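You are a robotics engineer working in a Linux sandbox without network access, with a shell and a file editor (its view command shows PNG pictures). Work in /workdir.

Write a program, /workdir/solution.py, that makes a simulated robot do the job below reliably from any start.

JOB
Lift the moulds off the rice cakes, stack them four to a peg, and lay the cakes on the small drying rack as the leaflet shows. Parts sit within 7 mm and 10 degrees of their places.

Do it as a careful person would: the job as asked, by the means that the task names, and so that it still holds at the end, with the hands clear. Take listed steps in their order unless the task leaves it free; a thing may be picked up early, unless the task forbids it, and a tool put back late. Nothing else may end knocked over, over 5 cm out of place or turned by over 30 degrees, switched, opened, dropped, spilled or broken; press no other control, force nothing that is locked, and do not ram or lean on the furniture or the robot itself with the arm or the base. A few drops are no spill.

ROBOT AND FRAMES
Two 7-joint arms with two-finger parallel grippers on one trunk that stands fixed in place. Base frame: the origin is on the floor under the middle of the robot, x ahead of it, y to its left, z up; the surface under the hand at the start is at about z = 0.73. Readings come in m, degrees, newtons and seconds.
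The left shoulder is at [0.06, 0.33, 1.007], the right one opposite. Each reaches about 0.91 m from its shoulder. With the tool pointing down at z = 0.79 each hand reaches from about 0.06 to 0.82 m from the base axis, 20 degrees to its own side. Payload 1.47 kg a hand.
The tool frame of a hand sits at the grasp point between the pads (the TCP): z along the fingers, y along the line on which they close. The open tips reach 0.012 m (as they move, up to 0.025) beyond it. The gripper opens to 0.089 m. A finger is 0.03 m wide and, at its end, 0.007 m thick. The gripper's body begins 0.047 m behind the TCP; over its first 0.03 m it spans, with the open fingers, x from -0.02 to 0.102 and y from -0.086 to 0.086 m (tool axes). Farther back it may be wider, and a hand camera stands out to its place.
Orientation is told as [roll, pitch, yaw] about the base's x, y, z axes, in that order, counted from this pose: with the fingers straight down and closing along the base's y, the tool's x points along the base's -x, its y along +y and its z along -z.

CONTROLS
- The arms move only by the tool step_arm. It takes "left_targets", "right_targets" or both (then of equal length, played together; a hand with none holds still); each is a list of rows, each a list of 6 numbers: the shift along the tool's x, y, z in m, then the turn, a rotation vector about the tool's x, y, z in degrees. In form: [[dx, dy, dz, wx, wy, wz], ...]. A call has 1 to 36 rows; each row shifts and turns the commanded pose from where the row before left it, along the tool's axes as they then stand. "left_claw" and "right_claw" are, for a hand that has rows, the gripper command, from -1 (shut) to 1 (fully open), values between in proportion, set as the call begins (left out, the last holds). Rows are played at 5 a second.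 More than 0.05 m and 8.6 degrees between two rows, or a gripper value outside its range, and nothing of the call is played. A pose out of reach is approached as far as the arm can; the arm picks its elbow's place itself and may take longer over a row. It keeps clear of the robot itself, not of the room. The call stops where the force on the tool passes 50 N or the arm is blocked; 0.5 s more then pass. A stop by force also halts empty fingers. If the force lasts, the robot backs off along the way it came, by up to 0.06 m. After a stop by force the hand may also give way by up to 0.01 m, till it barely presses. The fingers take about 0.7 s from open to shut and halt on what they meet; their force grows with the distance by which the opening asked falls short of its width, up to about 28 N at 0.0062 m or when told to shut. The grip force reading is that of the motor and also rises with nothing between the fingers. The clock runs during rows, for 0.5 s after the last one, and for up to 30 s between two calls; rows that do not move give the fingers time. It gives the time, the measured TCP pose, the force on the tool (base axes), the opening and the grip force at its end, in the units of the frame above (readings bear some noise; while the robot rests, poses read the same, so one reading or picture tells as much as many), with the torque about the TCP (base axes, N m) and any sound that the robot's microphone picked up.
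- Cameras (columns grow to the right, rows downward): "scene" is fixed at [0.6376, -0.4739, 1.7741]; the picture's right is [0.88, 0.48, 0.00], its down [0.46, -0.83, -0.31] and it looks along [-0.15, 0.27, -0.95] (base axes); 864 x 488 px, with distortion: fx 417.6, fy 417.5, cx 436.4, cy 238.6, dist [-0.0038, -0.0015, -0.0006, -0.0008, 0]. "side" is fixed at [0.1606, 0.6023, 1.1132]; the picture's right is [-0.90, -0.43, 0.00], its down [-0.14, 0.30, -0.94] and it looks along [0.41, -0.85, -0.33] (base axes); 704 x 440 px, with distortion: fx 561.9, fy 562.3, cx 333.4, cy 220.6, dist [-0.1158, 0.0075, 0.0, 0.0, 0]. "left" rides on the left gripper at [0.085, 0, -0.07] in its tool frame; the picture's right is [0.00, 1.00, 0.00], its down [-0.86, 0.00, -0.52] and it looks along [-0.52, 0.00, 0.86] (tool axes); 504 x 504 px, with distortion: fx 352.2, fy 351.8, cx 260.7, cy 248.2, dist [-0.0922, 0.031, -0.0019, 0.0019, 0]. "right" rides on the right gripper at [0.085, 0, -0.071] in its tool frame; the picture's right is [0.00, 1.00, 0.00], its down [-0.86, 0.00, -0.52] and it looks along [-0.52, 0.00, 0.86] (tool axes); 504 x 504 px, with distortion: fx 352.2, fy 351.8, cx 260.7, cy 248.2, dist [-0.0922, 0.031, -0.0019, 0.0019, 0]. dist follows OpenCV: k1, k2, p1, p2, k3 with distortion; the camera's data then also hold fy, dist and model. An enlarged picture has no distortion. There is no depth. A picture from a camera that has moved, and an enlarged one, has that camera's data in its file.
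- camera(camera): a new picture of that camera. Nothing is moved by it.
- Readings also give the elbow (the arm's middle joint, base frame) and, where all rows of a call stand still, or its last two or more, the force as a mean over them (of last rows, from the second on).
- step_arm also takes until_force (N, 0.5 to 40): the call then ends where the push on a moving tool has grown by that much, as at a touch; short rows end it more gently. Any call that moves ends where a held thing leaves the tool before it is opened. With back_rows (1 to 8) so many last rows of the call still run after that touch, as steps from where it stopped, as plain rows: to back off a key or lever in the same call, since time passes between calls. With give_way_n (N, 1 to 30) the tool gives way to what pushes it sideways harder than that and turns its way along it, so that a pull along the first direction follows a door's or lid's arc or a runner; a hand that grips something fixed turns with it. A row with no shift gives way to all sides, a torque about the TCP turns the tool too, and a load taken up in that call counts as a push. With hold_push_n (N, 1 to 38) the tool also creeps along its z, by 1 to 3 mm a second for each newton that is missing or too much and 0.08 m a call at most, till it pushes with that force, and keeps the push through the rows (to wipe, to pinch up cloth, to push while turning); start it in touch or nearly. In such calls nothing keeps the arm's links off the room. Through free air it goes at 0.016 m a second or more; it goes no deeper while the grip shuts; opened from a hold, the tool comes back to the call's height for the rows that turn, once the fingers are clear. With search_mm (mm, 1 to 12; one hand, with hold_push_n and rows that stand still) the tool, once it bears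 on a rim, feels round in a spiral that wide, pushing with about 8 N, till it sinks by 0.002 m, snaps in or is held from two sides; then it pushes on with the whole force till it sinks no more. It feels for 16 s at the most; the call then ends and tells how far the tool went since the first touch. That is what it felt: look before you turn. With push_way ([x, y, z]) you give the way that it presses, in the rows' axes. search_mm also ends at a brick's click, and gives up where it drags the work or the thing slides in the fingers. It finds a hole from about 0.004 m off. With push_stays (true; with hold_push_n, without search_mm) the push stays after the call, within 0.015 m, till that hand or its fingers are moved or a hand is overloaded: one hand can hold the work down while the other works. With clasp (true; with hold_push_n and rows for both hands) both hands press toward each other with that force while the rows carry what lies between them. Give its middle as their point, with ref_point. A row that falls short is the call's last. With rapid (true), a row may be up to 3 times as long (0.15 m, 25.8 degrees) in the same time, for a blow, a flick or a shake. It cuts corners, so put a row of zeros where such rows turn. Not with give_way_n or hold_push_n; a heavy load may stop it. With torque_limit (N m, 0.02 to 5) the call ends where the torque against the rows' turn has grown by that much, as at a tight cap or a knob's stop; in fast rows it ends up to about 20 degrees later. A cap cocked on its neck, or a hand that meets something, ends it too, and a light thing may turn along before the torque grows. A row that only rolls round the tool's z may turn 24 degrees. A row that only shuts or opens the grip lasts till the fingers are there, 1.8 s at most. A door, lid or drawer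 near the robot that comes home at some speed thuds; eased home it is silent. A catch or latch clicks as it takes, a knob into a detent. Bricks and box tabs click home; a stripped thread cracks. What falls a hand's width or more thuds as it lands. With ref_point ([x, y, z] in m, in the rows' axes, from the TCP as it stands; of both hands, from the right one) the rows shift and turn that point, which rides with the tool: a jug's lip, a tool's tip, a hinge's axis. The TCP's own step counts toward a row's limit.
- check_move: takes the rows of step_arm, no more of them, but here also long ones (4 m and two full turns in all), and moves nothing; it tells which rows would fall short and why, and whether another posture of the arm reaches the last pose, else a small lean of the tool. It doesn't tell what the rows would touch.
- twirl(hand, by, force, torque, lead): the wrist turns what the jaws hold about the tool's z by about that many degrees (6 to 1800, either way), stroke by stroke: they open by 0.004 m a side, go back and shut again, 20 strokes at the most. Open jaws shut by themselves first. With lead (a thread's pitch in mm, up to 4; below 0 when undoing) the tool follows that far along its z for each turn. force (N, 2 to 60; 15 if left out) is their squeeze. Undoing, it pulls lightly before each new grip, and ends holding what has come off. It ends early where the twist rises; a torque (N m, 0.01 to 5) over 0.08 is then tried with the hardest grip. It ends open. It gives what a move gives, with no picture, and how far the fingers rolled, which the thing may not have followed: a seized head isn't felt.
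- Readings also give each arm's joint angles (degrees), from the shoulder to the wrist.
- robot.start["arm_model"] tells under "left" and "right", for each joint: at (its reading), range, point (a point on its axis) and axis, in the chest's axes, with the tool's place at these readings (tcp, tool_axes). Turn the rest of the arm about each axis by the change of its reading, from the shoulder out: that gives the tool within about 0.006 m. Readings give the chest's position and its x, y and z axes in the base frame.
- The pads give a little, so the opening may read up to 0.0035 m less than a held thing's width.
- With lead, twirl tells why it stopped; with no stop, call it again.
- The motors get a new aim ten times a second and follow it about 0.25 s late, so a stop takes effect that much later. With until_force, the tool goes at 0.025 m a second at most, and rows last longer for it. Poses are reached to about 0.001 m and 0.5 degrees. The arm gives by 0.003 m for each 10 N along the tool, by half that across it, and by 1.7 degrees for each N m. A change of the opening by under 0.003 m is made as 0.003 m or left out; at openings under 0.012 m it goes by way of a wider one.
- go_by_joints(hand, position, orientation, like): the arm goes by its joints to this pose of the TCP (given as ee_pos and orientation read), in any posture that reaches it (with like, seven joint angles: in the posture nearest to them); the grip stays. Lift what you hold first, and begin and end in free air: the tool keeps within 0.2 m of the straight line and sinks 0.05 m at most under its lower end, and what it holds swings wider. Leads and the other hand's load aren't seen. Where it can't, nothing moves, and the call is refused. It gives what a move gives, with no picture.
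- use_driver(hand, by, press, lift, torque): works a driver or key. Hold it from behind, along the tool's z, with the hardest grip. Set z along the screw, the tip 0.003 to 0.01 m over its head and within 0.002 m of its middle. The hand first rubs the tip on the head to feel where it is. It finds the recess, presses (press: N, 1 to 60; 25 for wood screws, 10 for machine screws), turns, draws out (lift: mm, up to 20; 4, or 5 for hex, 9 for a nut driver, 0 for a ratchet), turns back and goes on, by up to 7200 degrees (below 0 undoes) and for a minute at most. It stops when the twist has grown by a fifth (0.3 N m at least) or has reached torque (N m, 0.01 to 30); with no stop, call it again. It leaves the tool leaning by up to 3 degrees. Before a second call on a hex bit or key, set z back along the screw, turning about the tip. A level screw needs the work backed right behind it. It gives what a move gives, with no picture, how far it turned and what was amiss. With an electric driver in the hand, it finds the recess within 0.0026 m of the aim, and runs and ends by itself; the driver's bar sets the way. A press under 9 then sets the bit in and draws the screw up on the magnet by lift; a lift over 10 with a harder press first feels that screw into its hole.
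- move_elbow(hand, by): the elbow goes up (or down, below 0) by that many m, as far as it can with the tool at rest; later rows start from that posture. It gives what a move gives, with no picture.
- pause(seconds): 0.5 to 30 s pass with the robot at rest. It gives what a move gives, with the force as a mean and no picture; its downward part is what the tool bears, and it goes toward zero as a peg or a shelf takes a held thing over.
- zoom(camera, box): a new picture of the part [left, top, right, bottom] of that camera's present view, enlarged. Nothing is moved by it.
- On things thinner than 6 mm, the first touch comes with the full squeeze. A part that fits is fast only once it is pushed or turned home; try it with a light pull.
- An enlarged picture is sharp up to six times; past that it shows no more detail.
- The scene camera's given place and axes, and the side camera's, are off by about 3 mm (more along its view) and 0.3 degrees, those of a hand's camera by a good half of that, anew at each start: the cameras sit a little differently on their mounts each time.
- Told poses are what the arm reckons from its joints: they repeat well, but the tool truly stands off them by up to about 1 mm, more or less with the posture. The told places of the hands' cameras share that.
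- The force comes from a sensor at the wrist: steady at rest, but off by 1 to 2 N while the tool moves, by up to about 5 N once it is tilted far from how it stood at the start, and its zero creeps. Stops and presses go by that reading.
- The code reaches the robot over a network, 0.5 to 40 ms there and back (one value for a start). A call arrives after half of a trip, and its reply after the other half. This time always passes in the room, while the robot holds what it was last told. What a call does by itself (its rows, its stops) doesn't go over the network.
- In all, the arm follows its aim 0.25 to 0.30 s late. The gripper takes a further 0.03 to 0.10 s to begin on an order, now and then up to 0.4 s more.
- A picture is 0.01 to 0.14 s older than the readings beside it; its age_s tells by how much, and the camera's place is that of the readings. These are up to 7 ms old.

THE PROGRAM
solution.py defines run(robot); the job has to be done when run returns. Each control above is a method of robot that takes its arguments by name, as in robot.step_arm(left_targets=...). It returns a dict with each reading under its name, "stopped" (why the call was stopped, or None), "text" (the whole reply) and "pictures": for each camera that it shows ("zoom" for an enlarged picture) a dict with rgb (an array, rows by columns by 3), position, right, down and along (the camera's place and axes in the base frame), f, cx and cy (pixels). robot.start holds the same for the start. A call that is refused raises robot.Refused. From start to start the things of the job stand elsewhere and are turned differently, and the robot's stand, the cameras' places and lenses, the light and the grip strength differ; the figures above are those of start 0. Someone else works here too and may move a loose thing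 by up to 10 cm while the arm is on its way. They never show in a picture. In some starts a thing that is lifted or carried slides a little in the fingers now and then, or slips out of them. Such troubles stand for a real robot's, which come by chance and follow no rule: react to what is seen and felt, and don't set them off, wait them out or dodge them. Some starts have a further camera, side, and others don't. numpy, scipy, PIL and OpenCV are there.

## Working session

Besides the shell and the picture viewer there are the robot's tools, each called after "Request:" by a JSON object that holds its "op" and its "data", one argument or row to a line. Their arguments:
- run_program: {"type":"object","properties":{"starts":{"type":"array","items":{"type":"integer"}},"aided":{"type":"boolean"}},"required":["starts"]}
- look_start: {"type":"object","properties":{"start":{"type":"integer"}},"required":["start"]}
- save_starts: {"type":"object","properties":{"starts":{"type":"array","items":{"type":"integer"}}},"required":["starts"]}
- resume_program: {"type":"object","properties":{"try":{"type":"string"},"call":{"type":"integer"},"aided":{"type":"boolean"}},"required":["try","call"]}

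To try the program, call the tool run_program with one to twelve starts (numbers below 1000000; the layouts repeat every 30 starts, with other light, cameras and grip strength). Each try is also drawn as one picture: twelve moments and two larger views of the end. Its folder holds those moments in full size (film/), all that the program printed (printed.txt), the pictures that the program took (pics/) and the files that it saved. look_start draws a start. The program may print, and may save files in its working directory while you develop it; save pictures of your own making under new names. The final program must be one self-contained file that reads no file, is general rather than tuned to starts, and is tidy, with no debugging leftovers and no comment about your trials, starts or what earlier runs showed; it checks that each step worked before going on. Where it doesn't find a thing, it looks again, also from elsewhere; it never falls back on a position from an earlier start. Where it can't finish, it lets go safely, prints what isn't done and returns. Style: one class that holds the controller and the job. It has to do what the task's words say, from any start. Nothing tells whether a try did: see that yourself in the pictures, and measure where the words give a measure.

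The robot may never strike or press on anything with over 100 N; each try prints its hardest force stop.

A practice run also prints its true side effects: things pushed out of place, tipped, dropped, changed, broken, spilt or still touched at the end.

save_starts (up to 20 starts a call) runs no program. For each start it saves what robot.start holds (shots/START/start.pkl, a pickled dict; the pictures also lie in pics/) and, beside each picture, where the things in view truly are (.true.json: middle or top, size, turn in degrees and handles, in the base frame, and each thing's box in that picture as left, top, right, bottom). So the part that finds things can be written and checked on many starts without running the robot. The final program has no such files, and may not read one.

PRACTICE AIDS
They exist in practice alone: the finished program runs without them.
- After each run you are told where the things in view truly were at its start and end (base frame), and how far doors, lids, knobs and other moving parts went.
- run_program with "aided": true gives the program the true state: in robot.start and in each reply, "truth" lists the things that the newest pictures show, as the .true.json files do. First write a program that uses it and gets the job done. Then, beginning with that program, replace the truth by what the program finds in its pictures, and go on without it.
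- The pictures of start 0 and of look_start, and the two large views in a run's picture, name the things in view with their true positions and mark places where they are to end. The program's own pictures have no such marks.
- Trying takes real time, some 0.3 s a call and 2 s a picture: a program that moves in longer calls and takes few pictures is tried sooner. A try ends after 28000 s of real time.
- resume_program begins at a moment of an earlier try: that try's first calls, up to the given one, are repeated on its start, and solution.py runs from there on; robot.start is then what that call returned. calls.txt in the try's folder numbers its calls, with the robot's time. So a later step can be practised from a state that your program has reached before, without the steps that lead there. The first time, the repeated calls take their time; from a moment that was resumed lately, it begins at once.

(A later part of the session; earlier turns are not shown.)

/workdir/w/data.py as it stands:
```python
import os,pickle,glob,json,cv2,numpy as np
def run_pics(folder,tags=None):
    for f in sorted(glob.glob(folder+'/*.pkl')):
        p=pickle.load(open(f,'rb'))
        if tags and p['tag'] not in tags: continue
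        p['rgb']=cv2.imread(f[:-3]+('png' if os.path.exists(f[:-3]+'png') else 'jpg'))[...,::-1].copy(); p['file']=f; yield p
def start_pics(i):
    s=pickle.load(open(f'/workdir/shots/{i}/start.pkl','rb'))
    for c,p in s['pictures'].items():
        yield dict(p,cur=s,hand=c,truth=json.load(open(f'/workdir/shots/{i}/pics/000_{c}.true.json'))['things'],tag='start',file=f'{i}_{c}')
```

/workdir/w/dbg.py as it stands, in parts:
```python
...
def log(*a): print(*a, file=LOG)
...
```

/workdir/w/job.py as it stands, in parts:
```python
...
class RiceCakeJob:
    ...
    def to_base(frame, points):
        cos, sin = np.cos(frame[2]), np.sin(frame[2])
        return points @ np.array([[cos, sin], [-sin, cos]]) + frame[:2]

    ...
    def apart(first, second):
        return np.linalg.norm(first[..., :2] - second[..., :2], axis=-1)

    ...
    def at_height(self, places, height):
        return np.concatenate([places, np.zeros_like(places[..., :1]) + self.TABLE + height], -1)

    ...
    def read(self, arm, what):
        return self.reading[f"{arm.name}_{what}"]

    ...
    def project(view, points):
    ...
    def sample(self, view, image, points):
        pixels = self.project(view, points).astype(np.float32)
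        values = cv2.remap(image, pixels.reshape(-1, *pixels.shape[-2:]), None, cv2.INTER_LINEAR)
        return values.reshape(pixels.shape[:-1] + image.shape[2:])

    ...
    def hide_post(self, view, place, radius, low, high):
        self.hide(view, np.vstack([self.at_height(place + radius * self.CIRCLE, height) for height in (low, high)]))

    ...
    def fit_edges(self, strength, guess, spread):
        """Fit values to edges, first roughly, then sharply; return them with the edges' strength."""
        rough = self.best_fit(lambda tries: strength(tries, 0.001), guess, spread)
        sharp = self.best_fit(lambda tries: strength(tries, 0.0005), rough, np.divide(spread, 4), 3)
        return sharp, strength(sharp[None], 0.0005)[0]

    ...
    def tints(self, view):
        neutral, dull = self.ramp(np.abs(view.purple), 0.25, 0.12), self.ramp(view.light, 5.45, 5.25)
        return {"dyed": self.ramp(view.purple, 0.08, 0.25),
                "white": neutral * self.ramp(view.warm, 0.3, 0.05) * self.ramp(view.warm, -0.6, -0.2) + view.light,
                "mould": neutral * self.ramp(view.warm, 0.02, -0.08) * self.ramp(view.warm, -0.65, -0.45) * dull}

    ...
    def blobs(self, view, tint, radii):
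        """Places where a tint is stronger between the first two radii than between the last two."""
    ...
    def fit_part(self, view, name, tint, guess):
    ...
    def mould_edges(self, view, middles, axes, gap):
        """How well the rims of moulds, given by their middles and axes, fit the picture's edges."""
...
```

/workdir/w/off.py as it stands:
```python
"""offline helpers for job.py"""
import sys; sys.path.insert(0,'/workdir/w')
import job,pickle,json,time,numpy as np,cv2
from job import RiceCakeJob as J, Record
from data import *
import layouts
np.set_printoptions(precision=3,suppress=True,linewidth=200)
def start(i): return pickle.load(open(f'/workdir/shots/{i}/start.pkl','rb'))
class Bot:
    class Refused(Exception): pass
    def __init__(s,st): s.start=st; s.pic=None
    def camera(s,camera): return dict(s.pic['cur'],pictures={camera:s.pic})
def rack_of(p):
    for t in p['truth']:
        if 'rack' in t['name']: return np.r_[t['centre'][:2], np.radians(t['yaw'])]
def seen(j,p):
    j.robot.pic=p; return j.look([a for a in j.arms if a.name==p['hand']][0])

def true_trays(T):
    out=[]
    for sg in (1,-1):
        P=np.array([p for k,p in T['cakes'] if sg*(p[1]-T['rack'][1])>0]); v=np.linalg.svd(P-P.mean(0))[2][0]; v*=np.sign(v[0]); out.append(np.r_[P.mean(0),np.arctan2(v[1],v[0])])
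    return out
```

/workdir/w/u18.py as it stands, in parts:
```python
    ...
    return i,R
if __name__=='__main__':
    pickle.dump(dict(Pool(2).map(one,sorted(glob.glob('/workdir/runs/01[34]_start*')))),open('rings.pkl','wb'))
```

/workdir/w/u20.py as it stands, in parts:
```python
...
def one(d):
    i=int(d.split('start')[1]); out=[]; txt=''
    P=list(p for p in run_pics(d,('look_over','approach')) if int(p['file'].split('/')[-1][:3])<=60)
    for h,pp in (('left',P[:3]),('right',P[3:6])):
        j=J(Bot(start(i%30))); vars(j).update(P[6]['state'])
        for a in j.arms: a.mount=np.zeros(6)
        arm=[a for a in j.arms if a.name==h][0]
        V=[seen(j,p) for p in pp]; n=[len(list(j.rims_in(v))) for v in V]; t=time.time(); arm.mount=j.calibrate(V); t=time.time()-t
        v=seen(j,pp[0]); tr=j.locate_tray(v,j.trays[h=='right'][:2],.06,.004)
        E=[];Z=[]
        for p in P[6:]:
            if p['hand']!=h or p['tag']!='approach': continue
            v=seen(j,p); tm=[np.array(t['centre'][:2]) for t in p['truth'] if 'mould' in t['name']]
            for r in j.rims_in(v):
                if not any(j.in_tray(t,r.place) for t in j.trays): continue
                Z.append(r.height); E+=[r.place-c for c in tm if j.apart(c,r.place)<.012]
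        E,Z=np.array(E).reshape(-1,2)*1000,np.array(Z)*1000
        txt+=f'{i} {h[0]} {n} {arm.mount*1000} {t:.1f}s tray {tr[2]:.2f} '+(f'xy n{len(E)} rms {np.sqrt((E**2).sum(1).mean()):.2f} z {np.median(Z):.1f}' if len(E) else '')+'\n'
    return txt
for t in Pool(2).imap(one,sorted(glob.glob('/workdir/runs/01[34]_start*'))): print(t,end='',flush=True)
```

```bash
cd /workdir; for d in runs/015_start*; do echo "== $d"; grep -n "^DROP\|^TRANSFER\|^SEARCH\|^SET_ASIDE\|^INSPECT\|pick -> False" $d/log.txt | grep -A3 "DROP" | grep -v "^--\|SEARCH" | cut -c1-95; done
python3 - <<'E'
import glob,re,cv2,numpy as np
ims=[]
for d in sorted(glob.glob('/workdir/runs/015_start*')):
    L=open(d+'/log.txt').read().split('\n'); row=[]
    for k,l in enumerate(L):
        if l.startswith('DROP'):
            n=int([m for m in L[k:] if m.startswith('  look')][1].split()[1])
            im=cv2.imread(glob.glob(f'{d}/{n:03d}_*.jpg')[0])[:400,52:452].copy(); cv2.putText(im,f'{d[-2:]}/{n} {l.split()[1]}',(4,16),0,.6,(0,0,255),2); row.append(im)
    row+= [np.zeros((400,400,3),np.uint8)]*(5-len(row)); ims.append(np.hstack(row))
cv2.imwrite('/tmp/a.png',np.vstack(ims[:3])); cv2.imwrite('/tmp/b.png',np.vstack(ims[3:]))
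E
```

```text
== runs/015_start22
53:DROP mould [  0.531  -0.317   0.86  139.683   4.   ] share 0.61
116:TRANSFER mould [0.517 0.202] left cost 0.9 pose [  0.516   0.202   0.758 231.915   4.   ] s
132:DROP mould [  0.52    0.174   0.86  231.153   4.   ] share 0.12
224:TRANSFER mould [0.505 0.288] left cost 3.3 pose [  0.504   0.287   0.758 234.652   4.   ] s
241:DROP mould [  0.54    0.026   0.86  233.332   3.777] share 0.79
333:TRANSFER mould [ 0.494 -0.445] right cost 3.2 pose [  0.492  -0.447   0.759 217.636   8.   
366:TRANSFER mould [ 0.407 -0.438] right cost 0.1 pose [  0.407  -0.438   0.757 237.675   0.   
883:DROP pink [  0.467  -0.415   0.86  177.608   0.   ] share 0.26
897:TRANSFER pink [ 0.323 -0.432] right cost 0.8 pose [  0.323  -0.432   0.758 128.891   0.   ]
928:TRANSFER pink [0.503 0.284] left cost 1.1 pose [  0.503   0.284   0.758 234.11    0.   ] sl
975:DROP pink [  0.387   0.005   0.86  227.467   0.   ] share 0.66
989:TRANSFER pink [ 0.402 -0.003] left cost 10.0 pose [  0.403  -0.004   0.77  120.796  -4.   ]
1021:TRANSFER white [ 0.407 -0.438] right cost 63.6 pose [ 0.407 -0.438  0.758 50.237  0.   ] s
== runs/015_start25
85:DROP mould [  0.342  -0.116   0.86  245.673   4.114] share 0.87
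98:TRANSFER mould [ 0.396 -0.53 ] right cost 0.0 pose [  0.396  -0.53    0.757 269.269   0.   ]
128:TRANSFER mould [ 0.409 -0.092] right cost 0.5 pose [  0.409  -0.092   0.768 319.314   0.   
197:DROP mould [  0.422   0.085   0.86  111.067  -0.332] share 0.26
210:TRANSFER mould [ 0.401 -0.617] right cost 0.7 pose [  0.4    -0.616   0.758 132.455   4.   
225:DROP mould [  0.315  -0.185   0.86  133.702   3.833] share 0.92
237:TRANSFER mould [ 0.487 -0.611] right cost 1.8 pose [  0.486  -0.611   0.758 139.093   4.   
268:TRANSFER mould [0.548 0.182] left cost 2.1 pose [  0.547   0.181   0.758 230.623   4.   ] s
553:DROP black [  0.426  -0.011   0.86  142.627   0.   ] share 0.35
569:TRANSFER black [ 0.399 -0.614] right cost 4.9 pose [  0.399  -0.614   0.758 185.04    0.   
601:TRANSFER black [ 0.435 -0.057] right cost 10.9 pose [  0.435  -0.057   0.755 261.096   0.  
666:DROP pink [  0.472  -0.471   0.86  153.9     0.   ] share 0.35
681:TRANSFER pink [ 0.31  -0.536] right cost 0.2 pose [  0.31   -0.536   0.758 140.556   0.   ]
713:TRANSFER pink [ 0.479 -0.526] right cost 0.1 pose [  0.479  -0.526   0.758 132.423   0.   ]
== runs/015_start26
203:DROP mould [  0.491  -0.423   0.86  135.938   4.079] share 0.43
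275:TRANSFER mould [0.455 0.077] right cost 0.0 pose [  0.455   0.077   0.757 128.322   0.   ] 
291:DROP mould [  0.56   -0.136   0.86  129.328   0.   ] share 0.86
370:TRANSFER mould [ 0.423 -0.524] right cost 0.1 pose [  0.423  -0.524   0.757 129.369   0.   
400:TRANSFER black [ 0.509 -0.521] right cost 0.7 pose [  0.509  -0.521   0.758 134.389   0.   
505:DROP black [  0.473  -0.124   0.86  226.128   0.   ] share 0.57
519:TRANSFER black [ 0.471 -0.125] right cost 25.0 pose [  0.472  -0.125   0.77  146.584  -4.  
549:TRANSFER black [ 0.497 -0.337] right cost 20.3 pose [  0.496  -0.338   0.77  224.072   4.  
564:DROP black [  0.492  -0.339   0.86  202.202   4.   ] share 0.48
579:TRANSFER pink [ 0.512 -0.602] right cost 0.3 pose [  0.512  -0.602   0.758 231.482   0.   ]
608:TRANSFER pink [ 0.338 -0.531] right cost 0.3 pose [  0.338  -0.531   0.758 226.642   0.   ]
715:DROP white [  0.403  -0.072   0.86  213.255   0.   ] share 0.55
733:TRANSFER white [ 0.341 -0.617] right cost 4.3 pose [  0.34   -0.616   0.759 141.868   4.   
764:TRANSFER mould [ 0.536 -0.059] right cost 0.6 pose [ 0.536 -0.059  0.754 89.629  0.   ] slo
== runs/015_start27
116:DROP mould [  0.5    -0.514   0.86  237.324   0.099] share 0.50
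196:TRANSFER mould [0.447 0.014] right cost 0.0 pose [  0.447   0.014   0.757 131.655   0.   ] 
945:DROP black [  0.467  -0.59    0.86  228.782   0.   ] share 0.21
961:TRANSFER black [ 0.468 -0.59 ] right cost 1.1 pose [  0.468  -0.59    0.758 252.484   0.   
975:DROP black [  0.464  -0.482   0.86  235.95    0.   ] share 0.32
989:TRANSFER mould [ 0.541 -0.501] right cost 18.1 pose [  0.541  -0.505   0.757 272.947  16.  
1018:TRANSFER black [ 0.552 -0.602] right cost 0.7 pose [  0.552  -0.602   0.758 211.094   0.  
1157:DROP pink [  0.452  -0.059   0.86  122.628   0.   ] share 0.62
1173:TRANSFER pink [ 0.381 -0.598] right cost 0.7 pose [  0.381  -0.598   0.758 132.694   0.   
1206:TRANSFER pink [0.361 0.009] right cost 1.0 pose [  0.361   0.009   0.758 138.442   0.   ] 
== runs/015_start28
86:DROP mould [  0.577   0.045   0.86  206.841   7.938] share 0.49
99:TRANSFER mould [0.537 0.102] right cost 3.6 pose [  0.536   0.103   0.758 297.141  -4.   ] s
130:TRANSFER mould [0.482 0.211] right cost 1.5 pose [  0.482   0.21    0.758 292.063   4.   ] 
204:DROP mould [  0.529  -0.429   0.86  135.632   4.045] share 0.31
275:TRANSFER mould [ 0.496 -0.493] right cost 0.1 pose [  0.496  -0.493   0.757 129.503   0.   
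283:  pick -> False 
420:DROP black [  0.56   -0.386   0.86  139.182   0.   ] share 0.36
433:TRANSFER black [ 0.561 -0.386] right cost 0.7 pose [  0.561  -0.386   0.755 121.134   0.   
449:DROP black [  0.537  -0.286   0.86  137.053   0.   ] share 0.54
463:TRANSFER black [ 0.54  -0.287] right cost 33.9 pose [  0.54   -0.285   0.77  245.159  -4.  
493:TRANSFER black [0.483 0.207] right cost 0.3 pose [  0.483   0.207   0.758 164.289   0.   ] 
538:DROP black [  0.509  -0.399   0.86  180.447   0.   ] share 0.35
547:TRANSFER mould [ 0.541 -0.452] right cost 0.6 pose [  0.541  -0.452   0.757 188.306   0.   
552:  pick -> False 
561:TRANSFER black [ 0.508 -0.398] right cost 1.6 pose [  0.508  -0.398   0.755 103.858   0.   
== runs/015_start29
56:DROP mould [  0.58   -0.339   0.86  217.793   8.   ] share 0.82
68:TRANSFER mould [ 0.582 -0.338] right cost 5.6 pose [ 0.581 -0.339  0.773 66.586 -4.   ] slot
98:TRANSFER mould [0.621 0.092] right cost 3.8 pose [  0.62    0.093   0.759 149.427   8.   ] s
113:DROP mould [  0.57   -0.094   0.86  154.57    8.   ] share 0.81
193:TRANSFER mould [0.604 0.176] left cost 2.7 pose [  0.603   0.176   0.758 231.711   4.   ] s
210:DROP mould [  0.579  -0.001   0.86  229.045   4.   ] share 0.56
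285:TRANSFER mould [ 0.604 -0.524] right cost 2.7 pose [  0.603  -0.526   0.759 220.333   8.   
300:DROP mould [  0.597  -0.467   0.86  221.014   7.94 ] share 0.23
380:TRANSFER mould [0.537 0.076] right cost 0.1 pose [  0.537   0.076   0.757 137.848   0.   ] 
411:TRANSFER mould [ 0.513 -0.606] right cost 0.6 pose [  0.512  -0.605   0.758 126.112   4.   
455:DROP mould [  0.537   0.027   0.86  130.548   0.214] share 0.30
532:TRANSFER mould [ 0.517 -0.519] right cost 0.2 pose [  0.517  -0.519   0.757 120.017   0.   
562:TRANSFER black [0.517 0.163] right cost 0.6 pose [  0.517   0.163   0.758 137.132   0.   ] 
```

View /tmp/a.png

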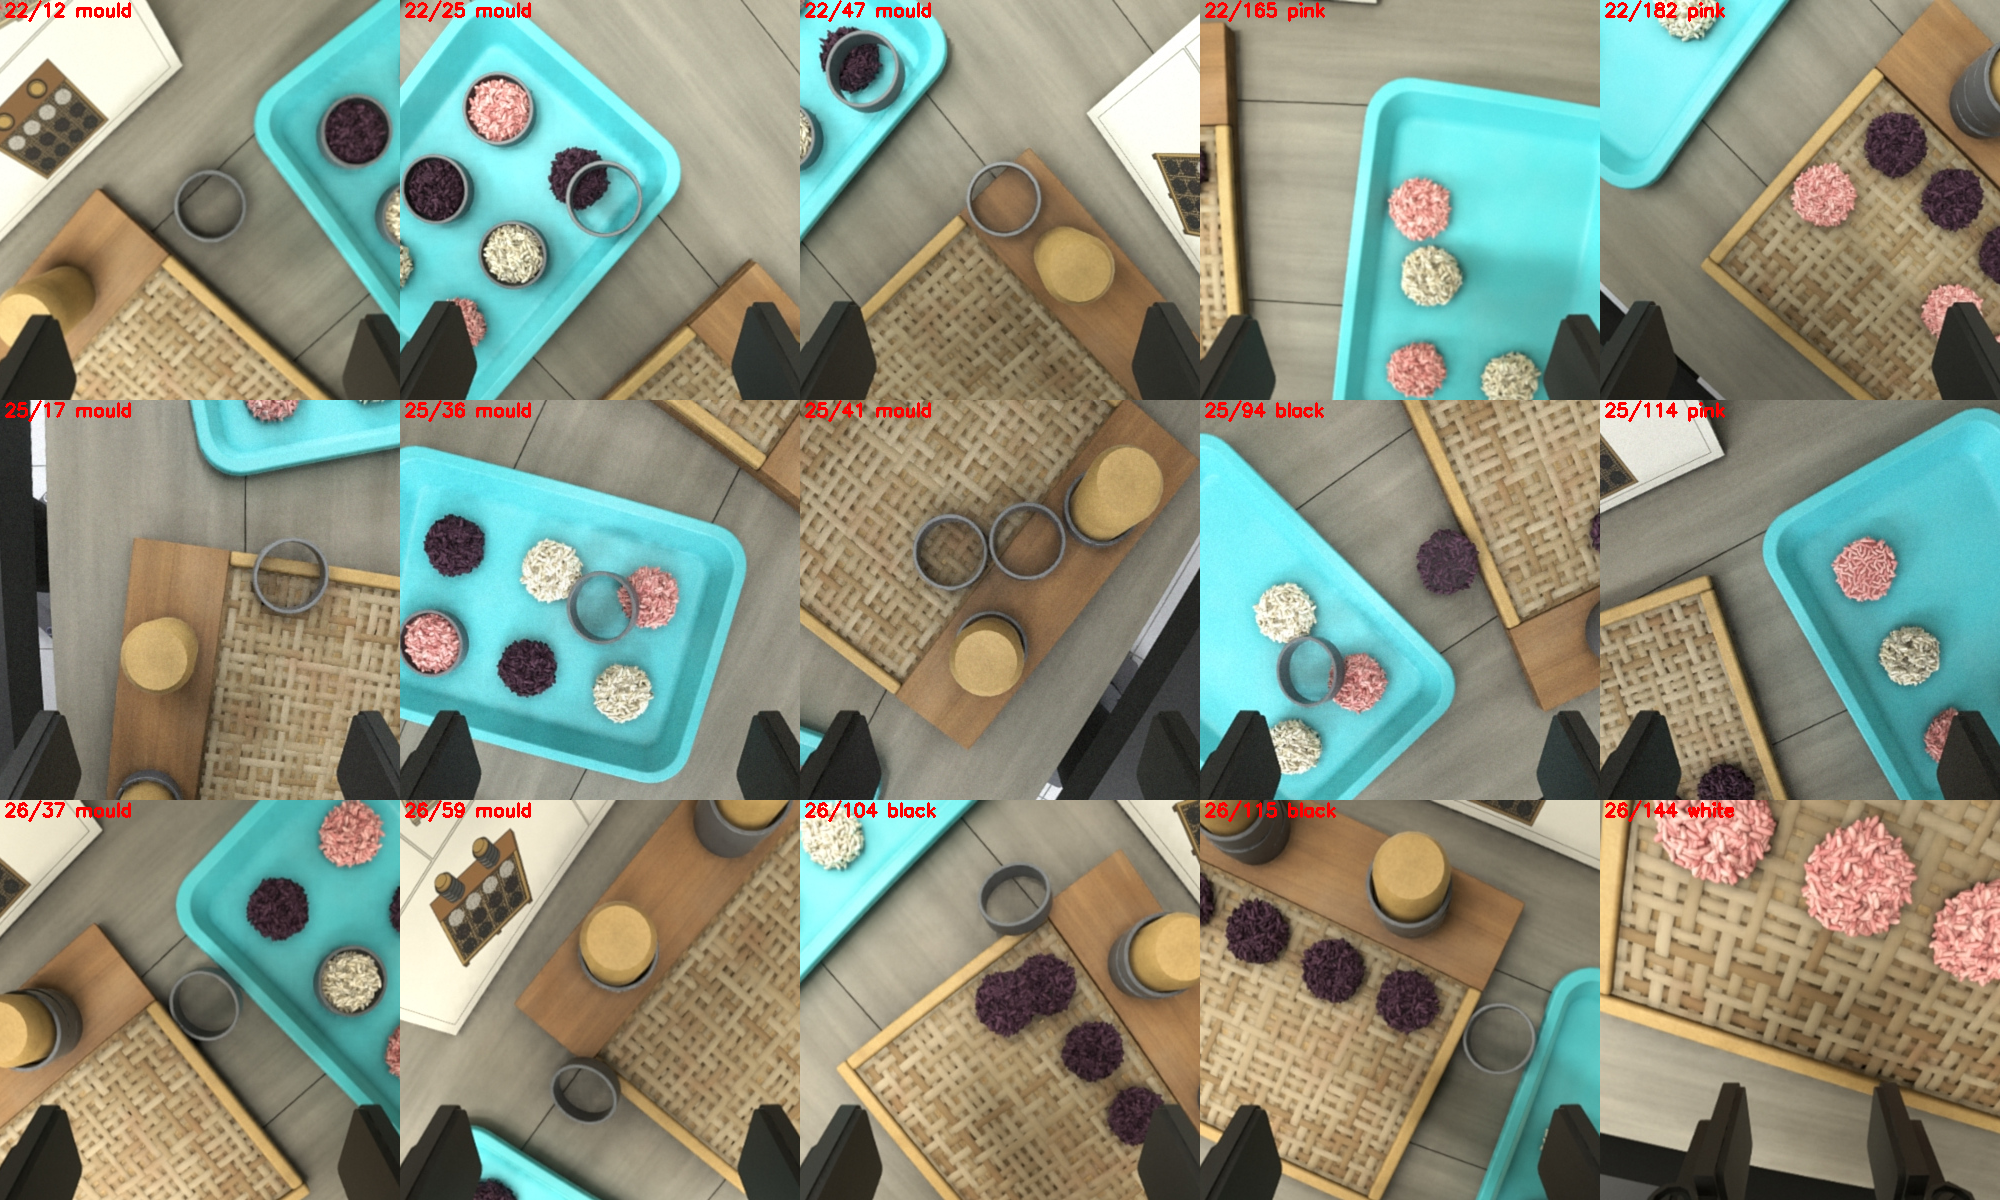

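View /tmp/b.png

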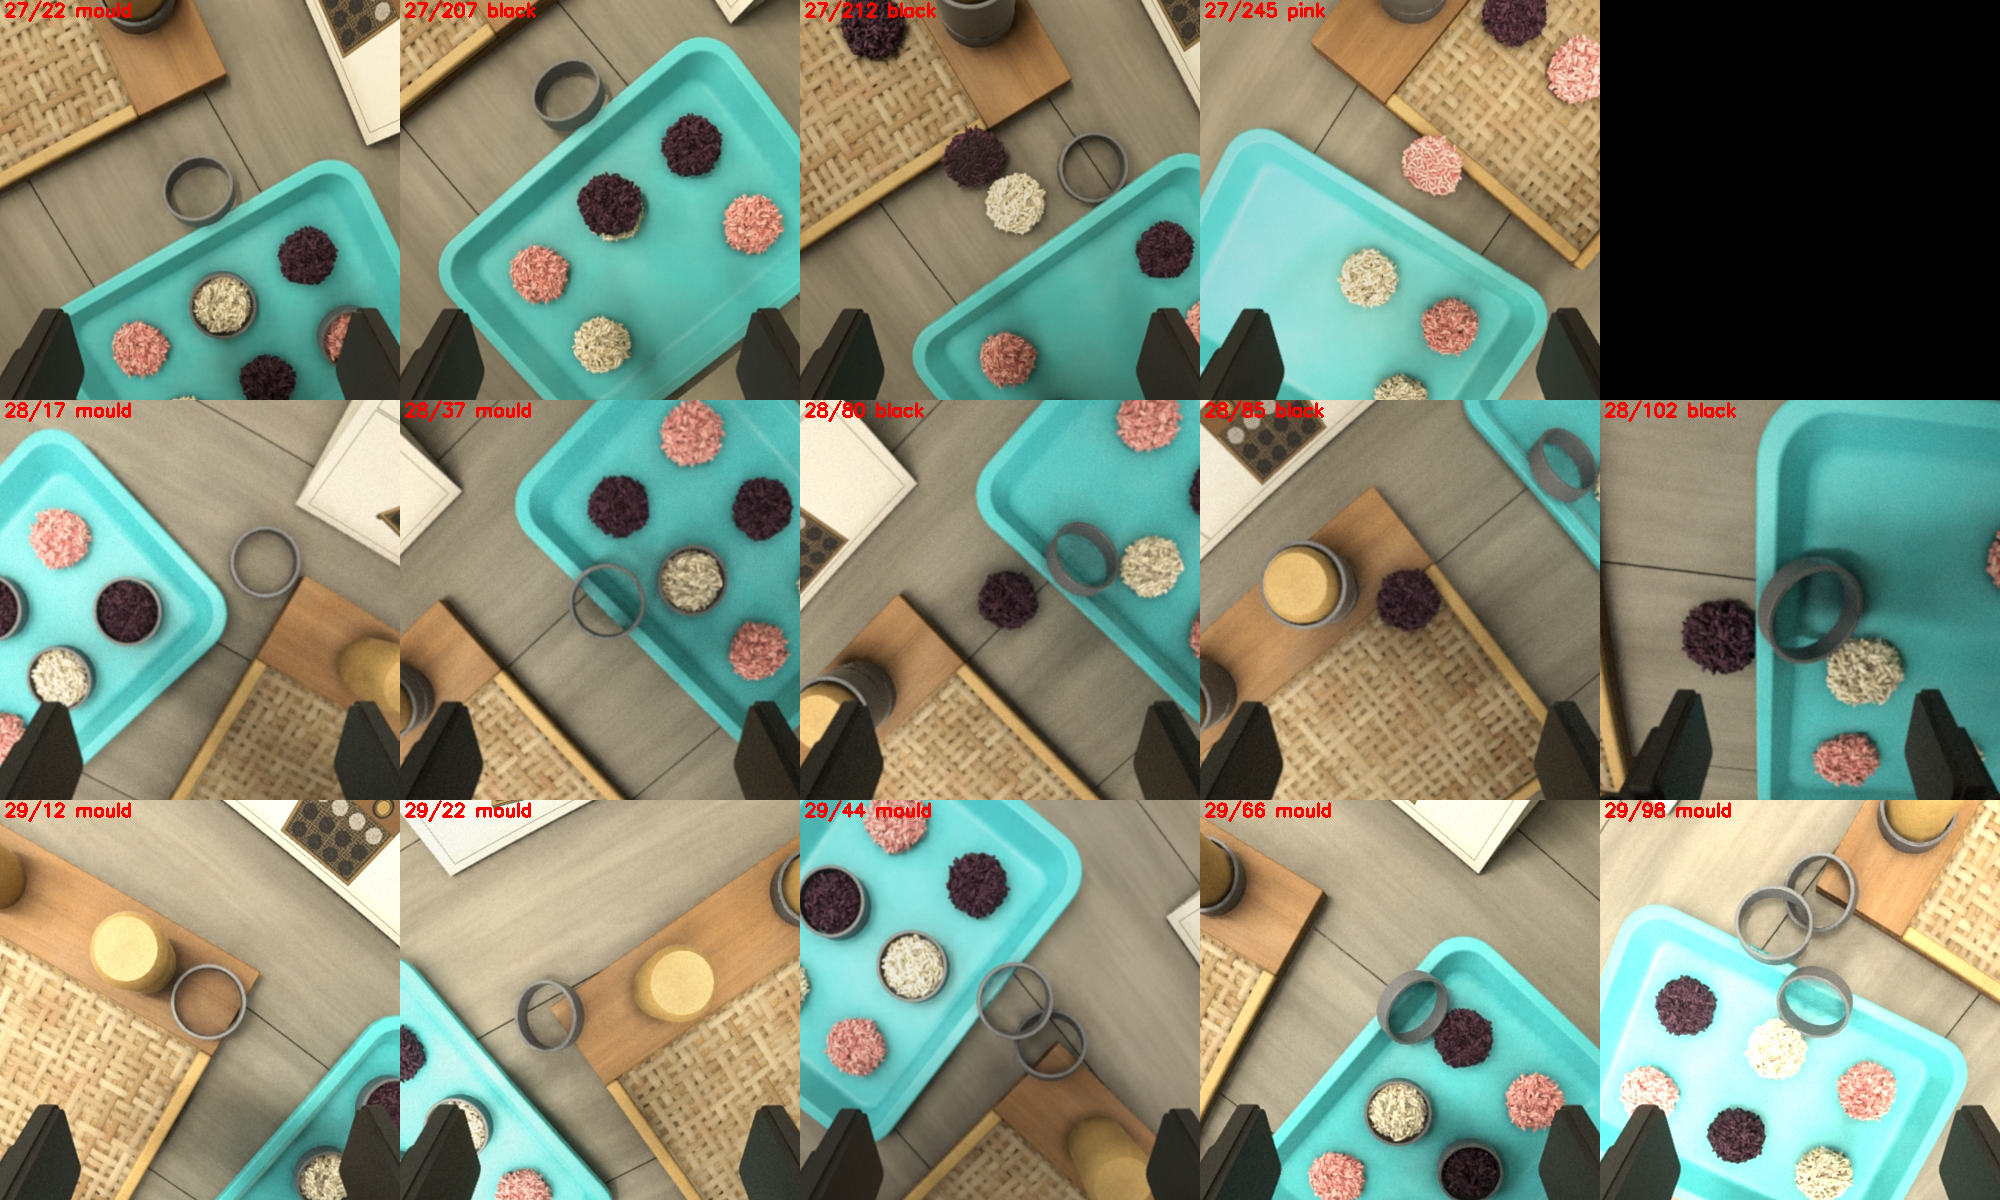

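```bash
cd /workdir/w; cp job.py job_v3.py; cat > u23.py <<'E'
"""prototype: seeds + 5-DoF mould fit"""
from off import *
import glob
from multiprocessing import Pool
from scipy.spatial.transform import Rotation
np.set_printoptions(precision=1)
PICS=[(22,12),(22,25),(22,47),(25,17),(25,36),(25,41),(25,94),(26,37),(26,59),(26,104),(26,115),(27,22),(27,207),(27,212),(28,17),(28,37),(28,80),(28,102),(29,12),(29,22),(29,44),(29,66),(29,98),(26,60)]
def load(i,n,run='015'):
    d=f'/workdir/runs/{run}_start{i}'; f=glob.glob(f'{d}/{n:03d}_*.pkl')[0]; p=pickle.load(open(f,'rb')); p['rgb']=cv2.imread(f[:-3]+'jpg')[...,::-1].copy()
    j=J(Bot(start(i%30))); vars(j).update(p['state']); return j,p,seen(j,p)
def axes_of(lean): return Rotation.from_rotvec(np.c_[lean[:,1],-lean[:,0],0*lean[:,0]]).as_matrix().swapaxes(1,2)
def fit(j,v,g):
    c=j.at_height(g,.02); ray=c-v.position; ways=np.vstack([np.eye(3)[:2],ray/ray[2]])
    f=lambda P,gap:j.mould_edges(v,c+P[:,:3]@ways,axes_of(P[:,3:]),gap)
    best=max((j.fit_edges(f,(0,0,0,*l),(.003,.003,.006,.15,.15)) for l in [(0,0),*(.45*j.CIRCLE[::10])]),key=lambda r:r[1])
    return c+best[0][:3]@ways,best[0][3:],best[1]
def one(a):
    j,p,v=load(*a); T=j.tints(v)['mould']; im=p['rgb'][...,::-1].copy(); txt=''
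    for peg in j.to_base(j.rack,j.PEGS): j.hide_post(v,peg,.0315,.018,.092)
    for g in j.blobs(v,T,j.MOULD.bands):
        q=j.project(v,j.at_height(g,.02)).astype(int)
        if j.fit_part(v,'mould',T,g): cv2.circle(im,tuple(q),4,(0,255,0),-1); continue
        t=time.time(); m,l,s=fit(j,v,g); t=time.time()-t; A=axes_of(l[None])[0]
        rim=m+A[2]*.0075+.028*j.CIRCLE@A[:2]; tint=j.sample(v,T,rim)
        for r in j.project(v,rim): cv2.circle(im,tuple(np.round(r).astype(int)),1,(0,0,255),-1)
        cv2.putText(im,f'{s:.1f} {tint.mean():.1f}',tuple(q-[25,0]),0,.5,(0,255,255),2)
        tr=[x for x in p['truth'] if 'mould' in x['name'] and j.apart(np.array(x['centre']),m)<.03]
        txt+=f"{a} s{s:.2f} tint {tint.mean():.2f} z{(m[2]-.73)*1000:.0f} lean {np.degrees(np.linalg.norm(l)):.0f} "+(f"err {(m-tr[0]['centre'])*1000} true tilt {tr[0]['tilt']}" if tr else '')+f' {t:.1f}s\n'
    return im[:400,52:452],txt
if __name__=='__main__':
    R=Pool(2).map(one,PICS); print(''.join(r[1] for r in R)); I=[r[0] for r in R]
    cv2.imwrite('/tmp/a.png',np.vstack([np.hstack(I[k:k+5]+[I[0]*0]*(5-len(I[k:k+5]))) for k in range(0,25,5)]))
E
time python3 u23.py
```

```text
(22, 12) s1.25 tint 0.12 z-17 lean 34  2.1s
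(22, 12) s0.55 tint 0.29 z27 lean 28  2.0s
(22, 12) s1.63 tint 1.00 z10 lean 1  2.0s
(22, 25) s2.43 tint 1.00 z32 lean 6 err [0.2 0.  1.1] true tilt 5 2.0s
(22, 25) s0.53 tint 0.21 z28 lean 27  2.1s
(22, 47) s1.10 tint 0.14 z30 lean 20  2.0s
(22, 47) s0.69 tint 0.08 z28 lean 56  2.1s
(22, 47) s1.15 tint 0.11 z40 lean 21 err [8.6 8.7 8.8] true tilt 5 2.0s
(25, 17) s0.65 tint 0.16 z8 lean 22  2.0s
(25, 17) s0.63 tint 0.92 z6 lean 15  2.0s
(25, 36) s1.50 tint 0.46 z-15 lean 10  2.0s
(25, 36) s1.30 tint 0.19 z-6 lean 11  1.9s
(25, 36) s0.54 tint 0.46 z12 lean 11  2.0s
(25, 36) s0.76 tint 0.23 z63 lean 50  2.0s
(25, 41) s0.51 tint 0.46 z27 lean 24  2.1s
(25, 41) s0.63 tint 0.84 z30 lean 24  2.0s
(25, 41) s0.58 tint 0.89 z30 lean 24  2.0s
(25, 41) s0.60 tint 0.79 z29 lean 24  2.0s
(25, 41) s0.55 tint 0.14 z11 lean 32  2.0s
(25, 41) s0.47 tint 0.86 z17 lean 42  2.0s
(25, 94) s0.61 tint 0.78 z13 lean 26  1.9s
(25, 94) s0.62 tint 0.81 z5 lean 13  1.9s
(25, 94) s1.51 tint 0.45 z-17 lean 15  2.0s
(25, 94) s0.60 tint 0.81 z12 lean 13  2.0s
(25, 94) s0.87 tint 0.38 z-10 lean 27  2.0s
(25, 94) s0.99 tint 0.13 z-9 lean 34  2.1s
(26, 37) s1.75 tint 0.17 z-18 lean 30  2.0s
(26, 37) s1.63 tint 0.68 z38 lean 10  2.0s
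(26, 37) s1.62 tint 0.82 z20 lean 3  1.9s
(26, 37) s0.86 tint 0.05 z16 lean 32  2.0s
(26, 37) s0.59 tint 0.16 z20 lean 32  2.0s
(26, 59) s1.45 tint 1.00 z18 lean 23 err [-1.5 -0.1 -1.2] true tilt 155 2.0s
(26, 59) s0.60 tint 0.20 z3 lean 38  2.0s
(26, 59) s1.14 tint 0.42 z-18 lean 5  2.0s
(26, 104) s1.06 tint 0.09 z20 lean 39  2.0s
(26, 104) s1.36 tint 1.00 z16 lean 24 err [ 0.1  0.8 -3.4] true tilt 155 2.0s
(26, 104) s0.89 tint 0.54 z8 lean 23  2.0s
(26, 104) s1.16 tint 0.12 z-20 lean 33  2.0s
(26, 115) s0.66 tint 0.25 z-2 lean 33  2.0s
(26, 115) s1.66 tint 0.97 z20 lean 24  2.0s
(27, 22) s1.52 tint 0.07 z-12 lean 33  1.9s
(27, 22) s1.56 tint 1.00 z18 lean 26  2.0s
(27, 207) s1.93 tint 0.27 z5 lean 6  2.0s
(27, 207) s1.41 tint 1.00 z15 lean 26  2.0s
(27, 212) s0.97 tint 0.16 z-23 lean 40  1.9s
(27, 212) s0.63 tint 0.18 z-11 lean 12  1.9s
(28, 37) s1.21 tint 0.05 z-9 lean 28  2.0s
(28, 37) s1.71 tint 0.22 z-15 lean 30  2.0s
(28, 37) s1.86 tint 1.00 z33 lean 2  1.9s
(28, 80) s1.25 tint 0.20 z-20 lean 29  2.0s
(28, 80) s1.68 tint 0.30 z-20 lean 35  2.0s
(28, 80) s1.53 tint 0.08 z-5 lean 25  2.0s
(28, 80) s0.66 tint 0.34 z26 lean 10  2.0s
(28, 102) s1.20 tint 0.08 z-9 lean 31  2.0s
(28, 102) s1.47 tint 0.45 z-5 lean 7  1.9s
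(28, 102) s2.01 tint 0.94 z25 lean 29  2.0s
(28, 102) s0.99 tint 0.28 z53 lean 35  2.0s
(29, 12) s1.07 tint 0.69 z-1 lean 6 err [ -3.   -6.4 -10.8] true tilt 0 1.9s
(29, 12) s1.72 tint 0.18 z-25 lean 37  1.9s
(29, 12) s0.48 tint 0.28 z31 lean 22  1.9s
(29, 22) s1.42 tint 1.00 z16 lean 22 err [ 1.5  1.1 -3. ] true tilt 156 1.9s
(29, 22) s0.97 tint 0.23 z31 lean 23 err [ 3.6 -8.4 20.9] true tilt 0 1.9s
(29, 22) s1.64 tint 0.05 z-19 lean 33  1.9s
(29, 44) s1.48 tint 1.00 z18 lean 22 err [ 0.2 -1.1 -1.5] true tilt 156 2.0s
(29, 44) s1.81 tint 1.00 z32 lean 8 err [0.3 0.2 1. ] true tilt 8 2.0s
(29, 44) s1.33 tint 0.13 z-23 lean 31  2.0s
(29, 44) s1.16 tint 0.15 z-7 lean 28  2.0s
(29, 66) s1.41 tint 0.29 z-12 lean 21  2.0s
(29, 66) s1.69 tint 0.82 z30 lean 42  2.0s
(29, 98) s1.53 tint 0.87 z17 lean 23 err [ 0.7 -0.8 -2. ] true tilt 156 1.9s
(29, 98) s1.42 tint 0.45 z40 lean 12 err [-1.4 -0.2 11.2] true tilt 12 1.9s
(29, 98) s1.50 tint 0.68 z27 lean 10 err [ 1.2 -0.2 -1.7] true tilt 12 2.0s
(29, 98) s1.63 tint 0.93 z24 lean 36 err [ 0.7  0.2 -3.8] true tilt 38 2.0s
(26, 60) s0.95 tint 0.07 z9 lean 34 err [-1.8 -0.3 -1.2] true tilt 0 2.1s
(26, 60) s1.57 tint 0.88 z24 lean 27  2.0s
(26, 60) s0.53 tint 0.67 z13 lean 51  1.9s
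(26, 60) s0.58 tint 0.77 z-12 lean 9  1.9s
(26, 60) s0.51 tint 0.79 z-1 lean 45  2.0s
(26, 60) s0.43 tint 0.41 z39 lean 72  2.0s
(26, 60) s1.40 tint 0.15 z-31 lean 41  2.0s

real	1m34.125s
user	2m42.075s
sys	0m0.399s
```

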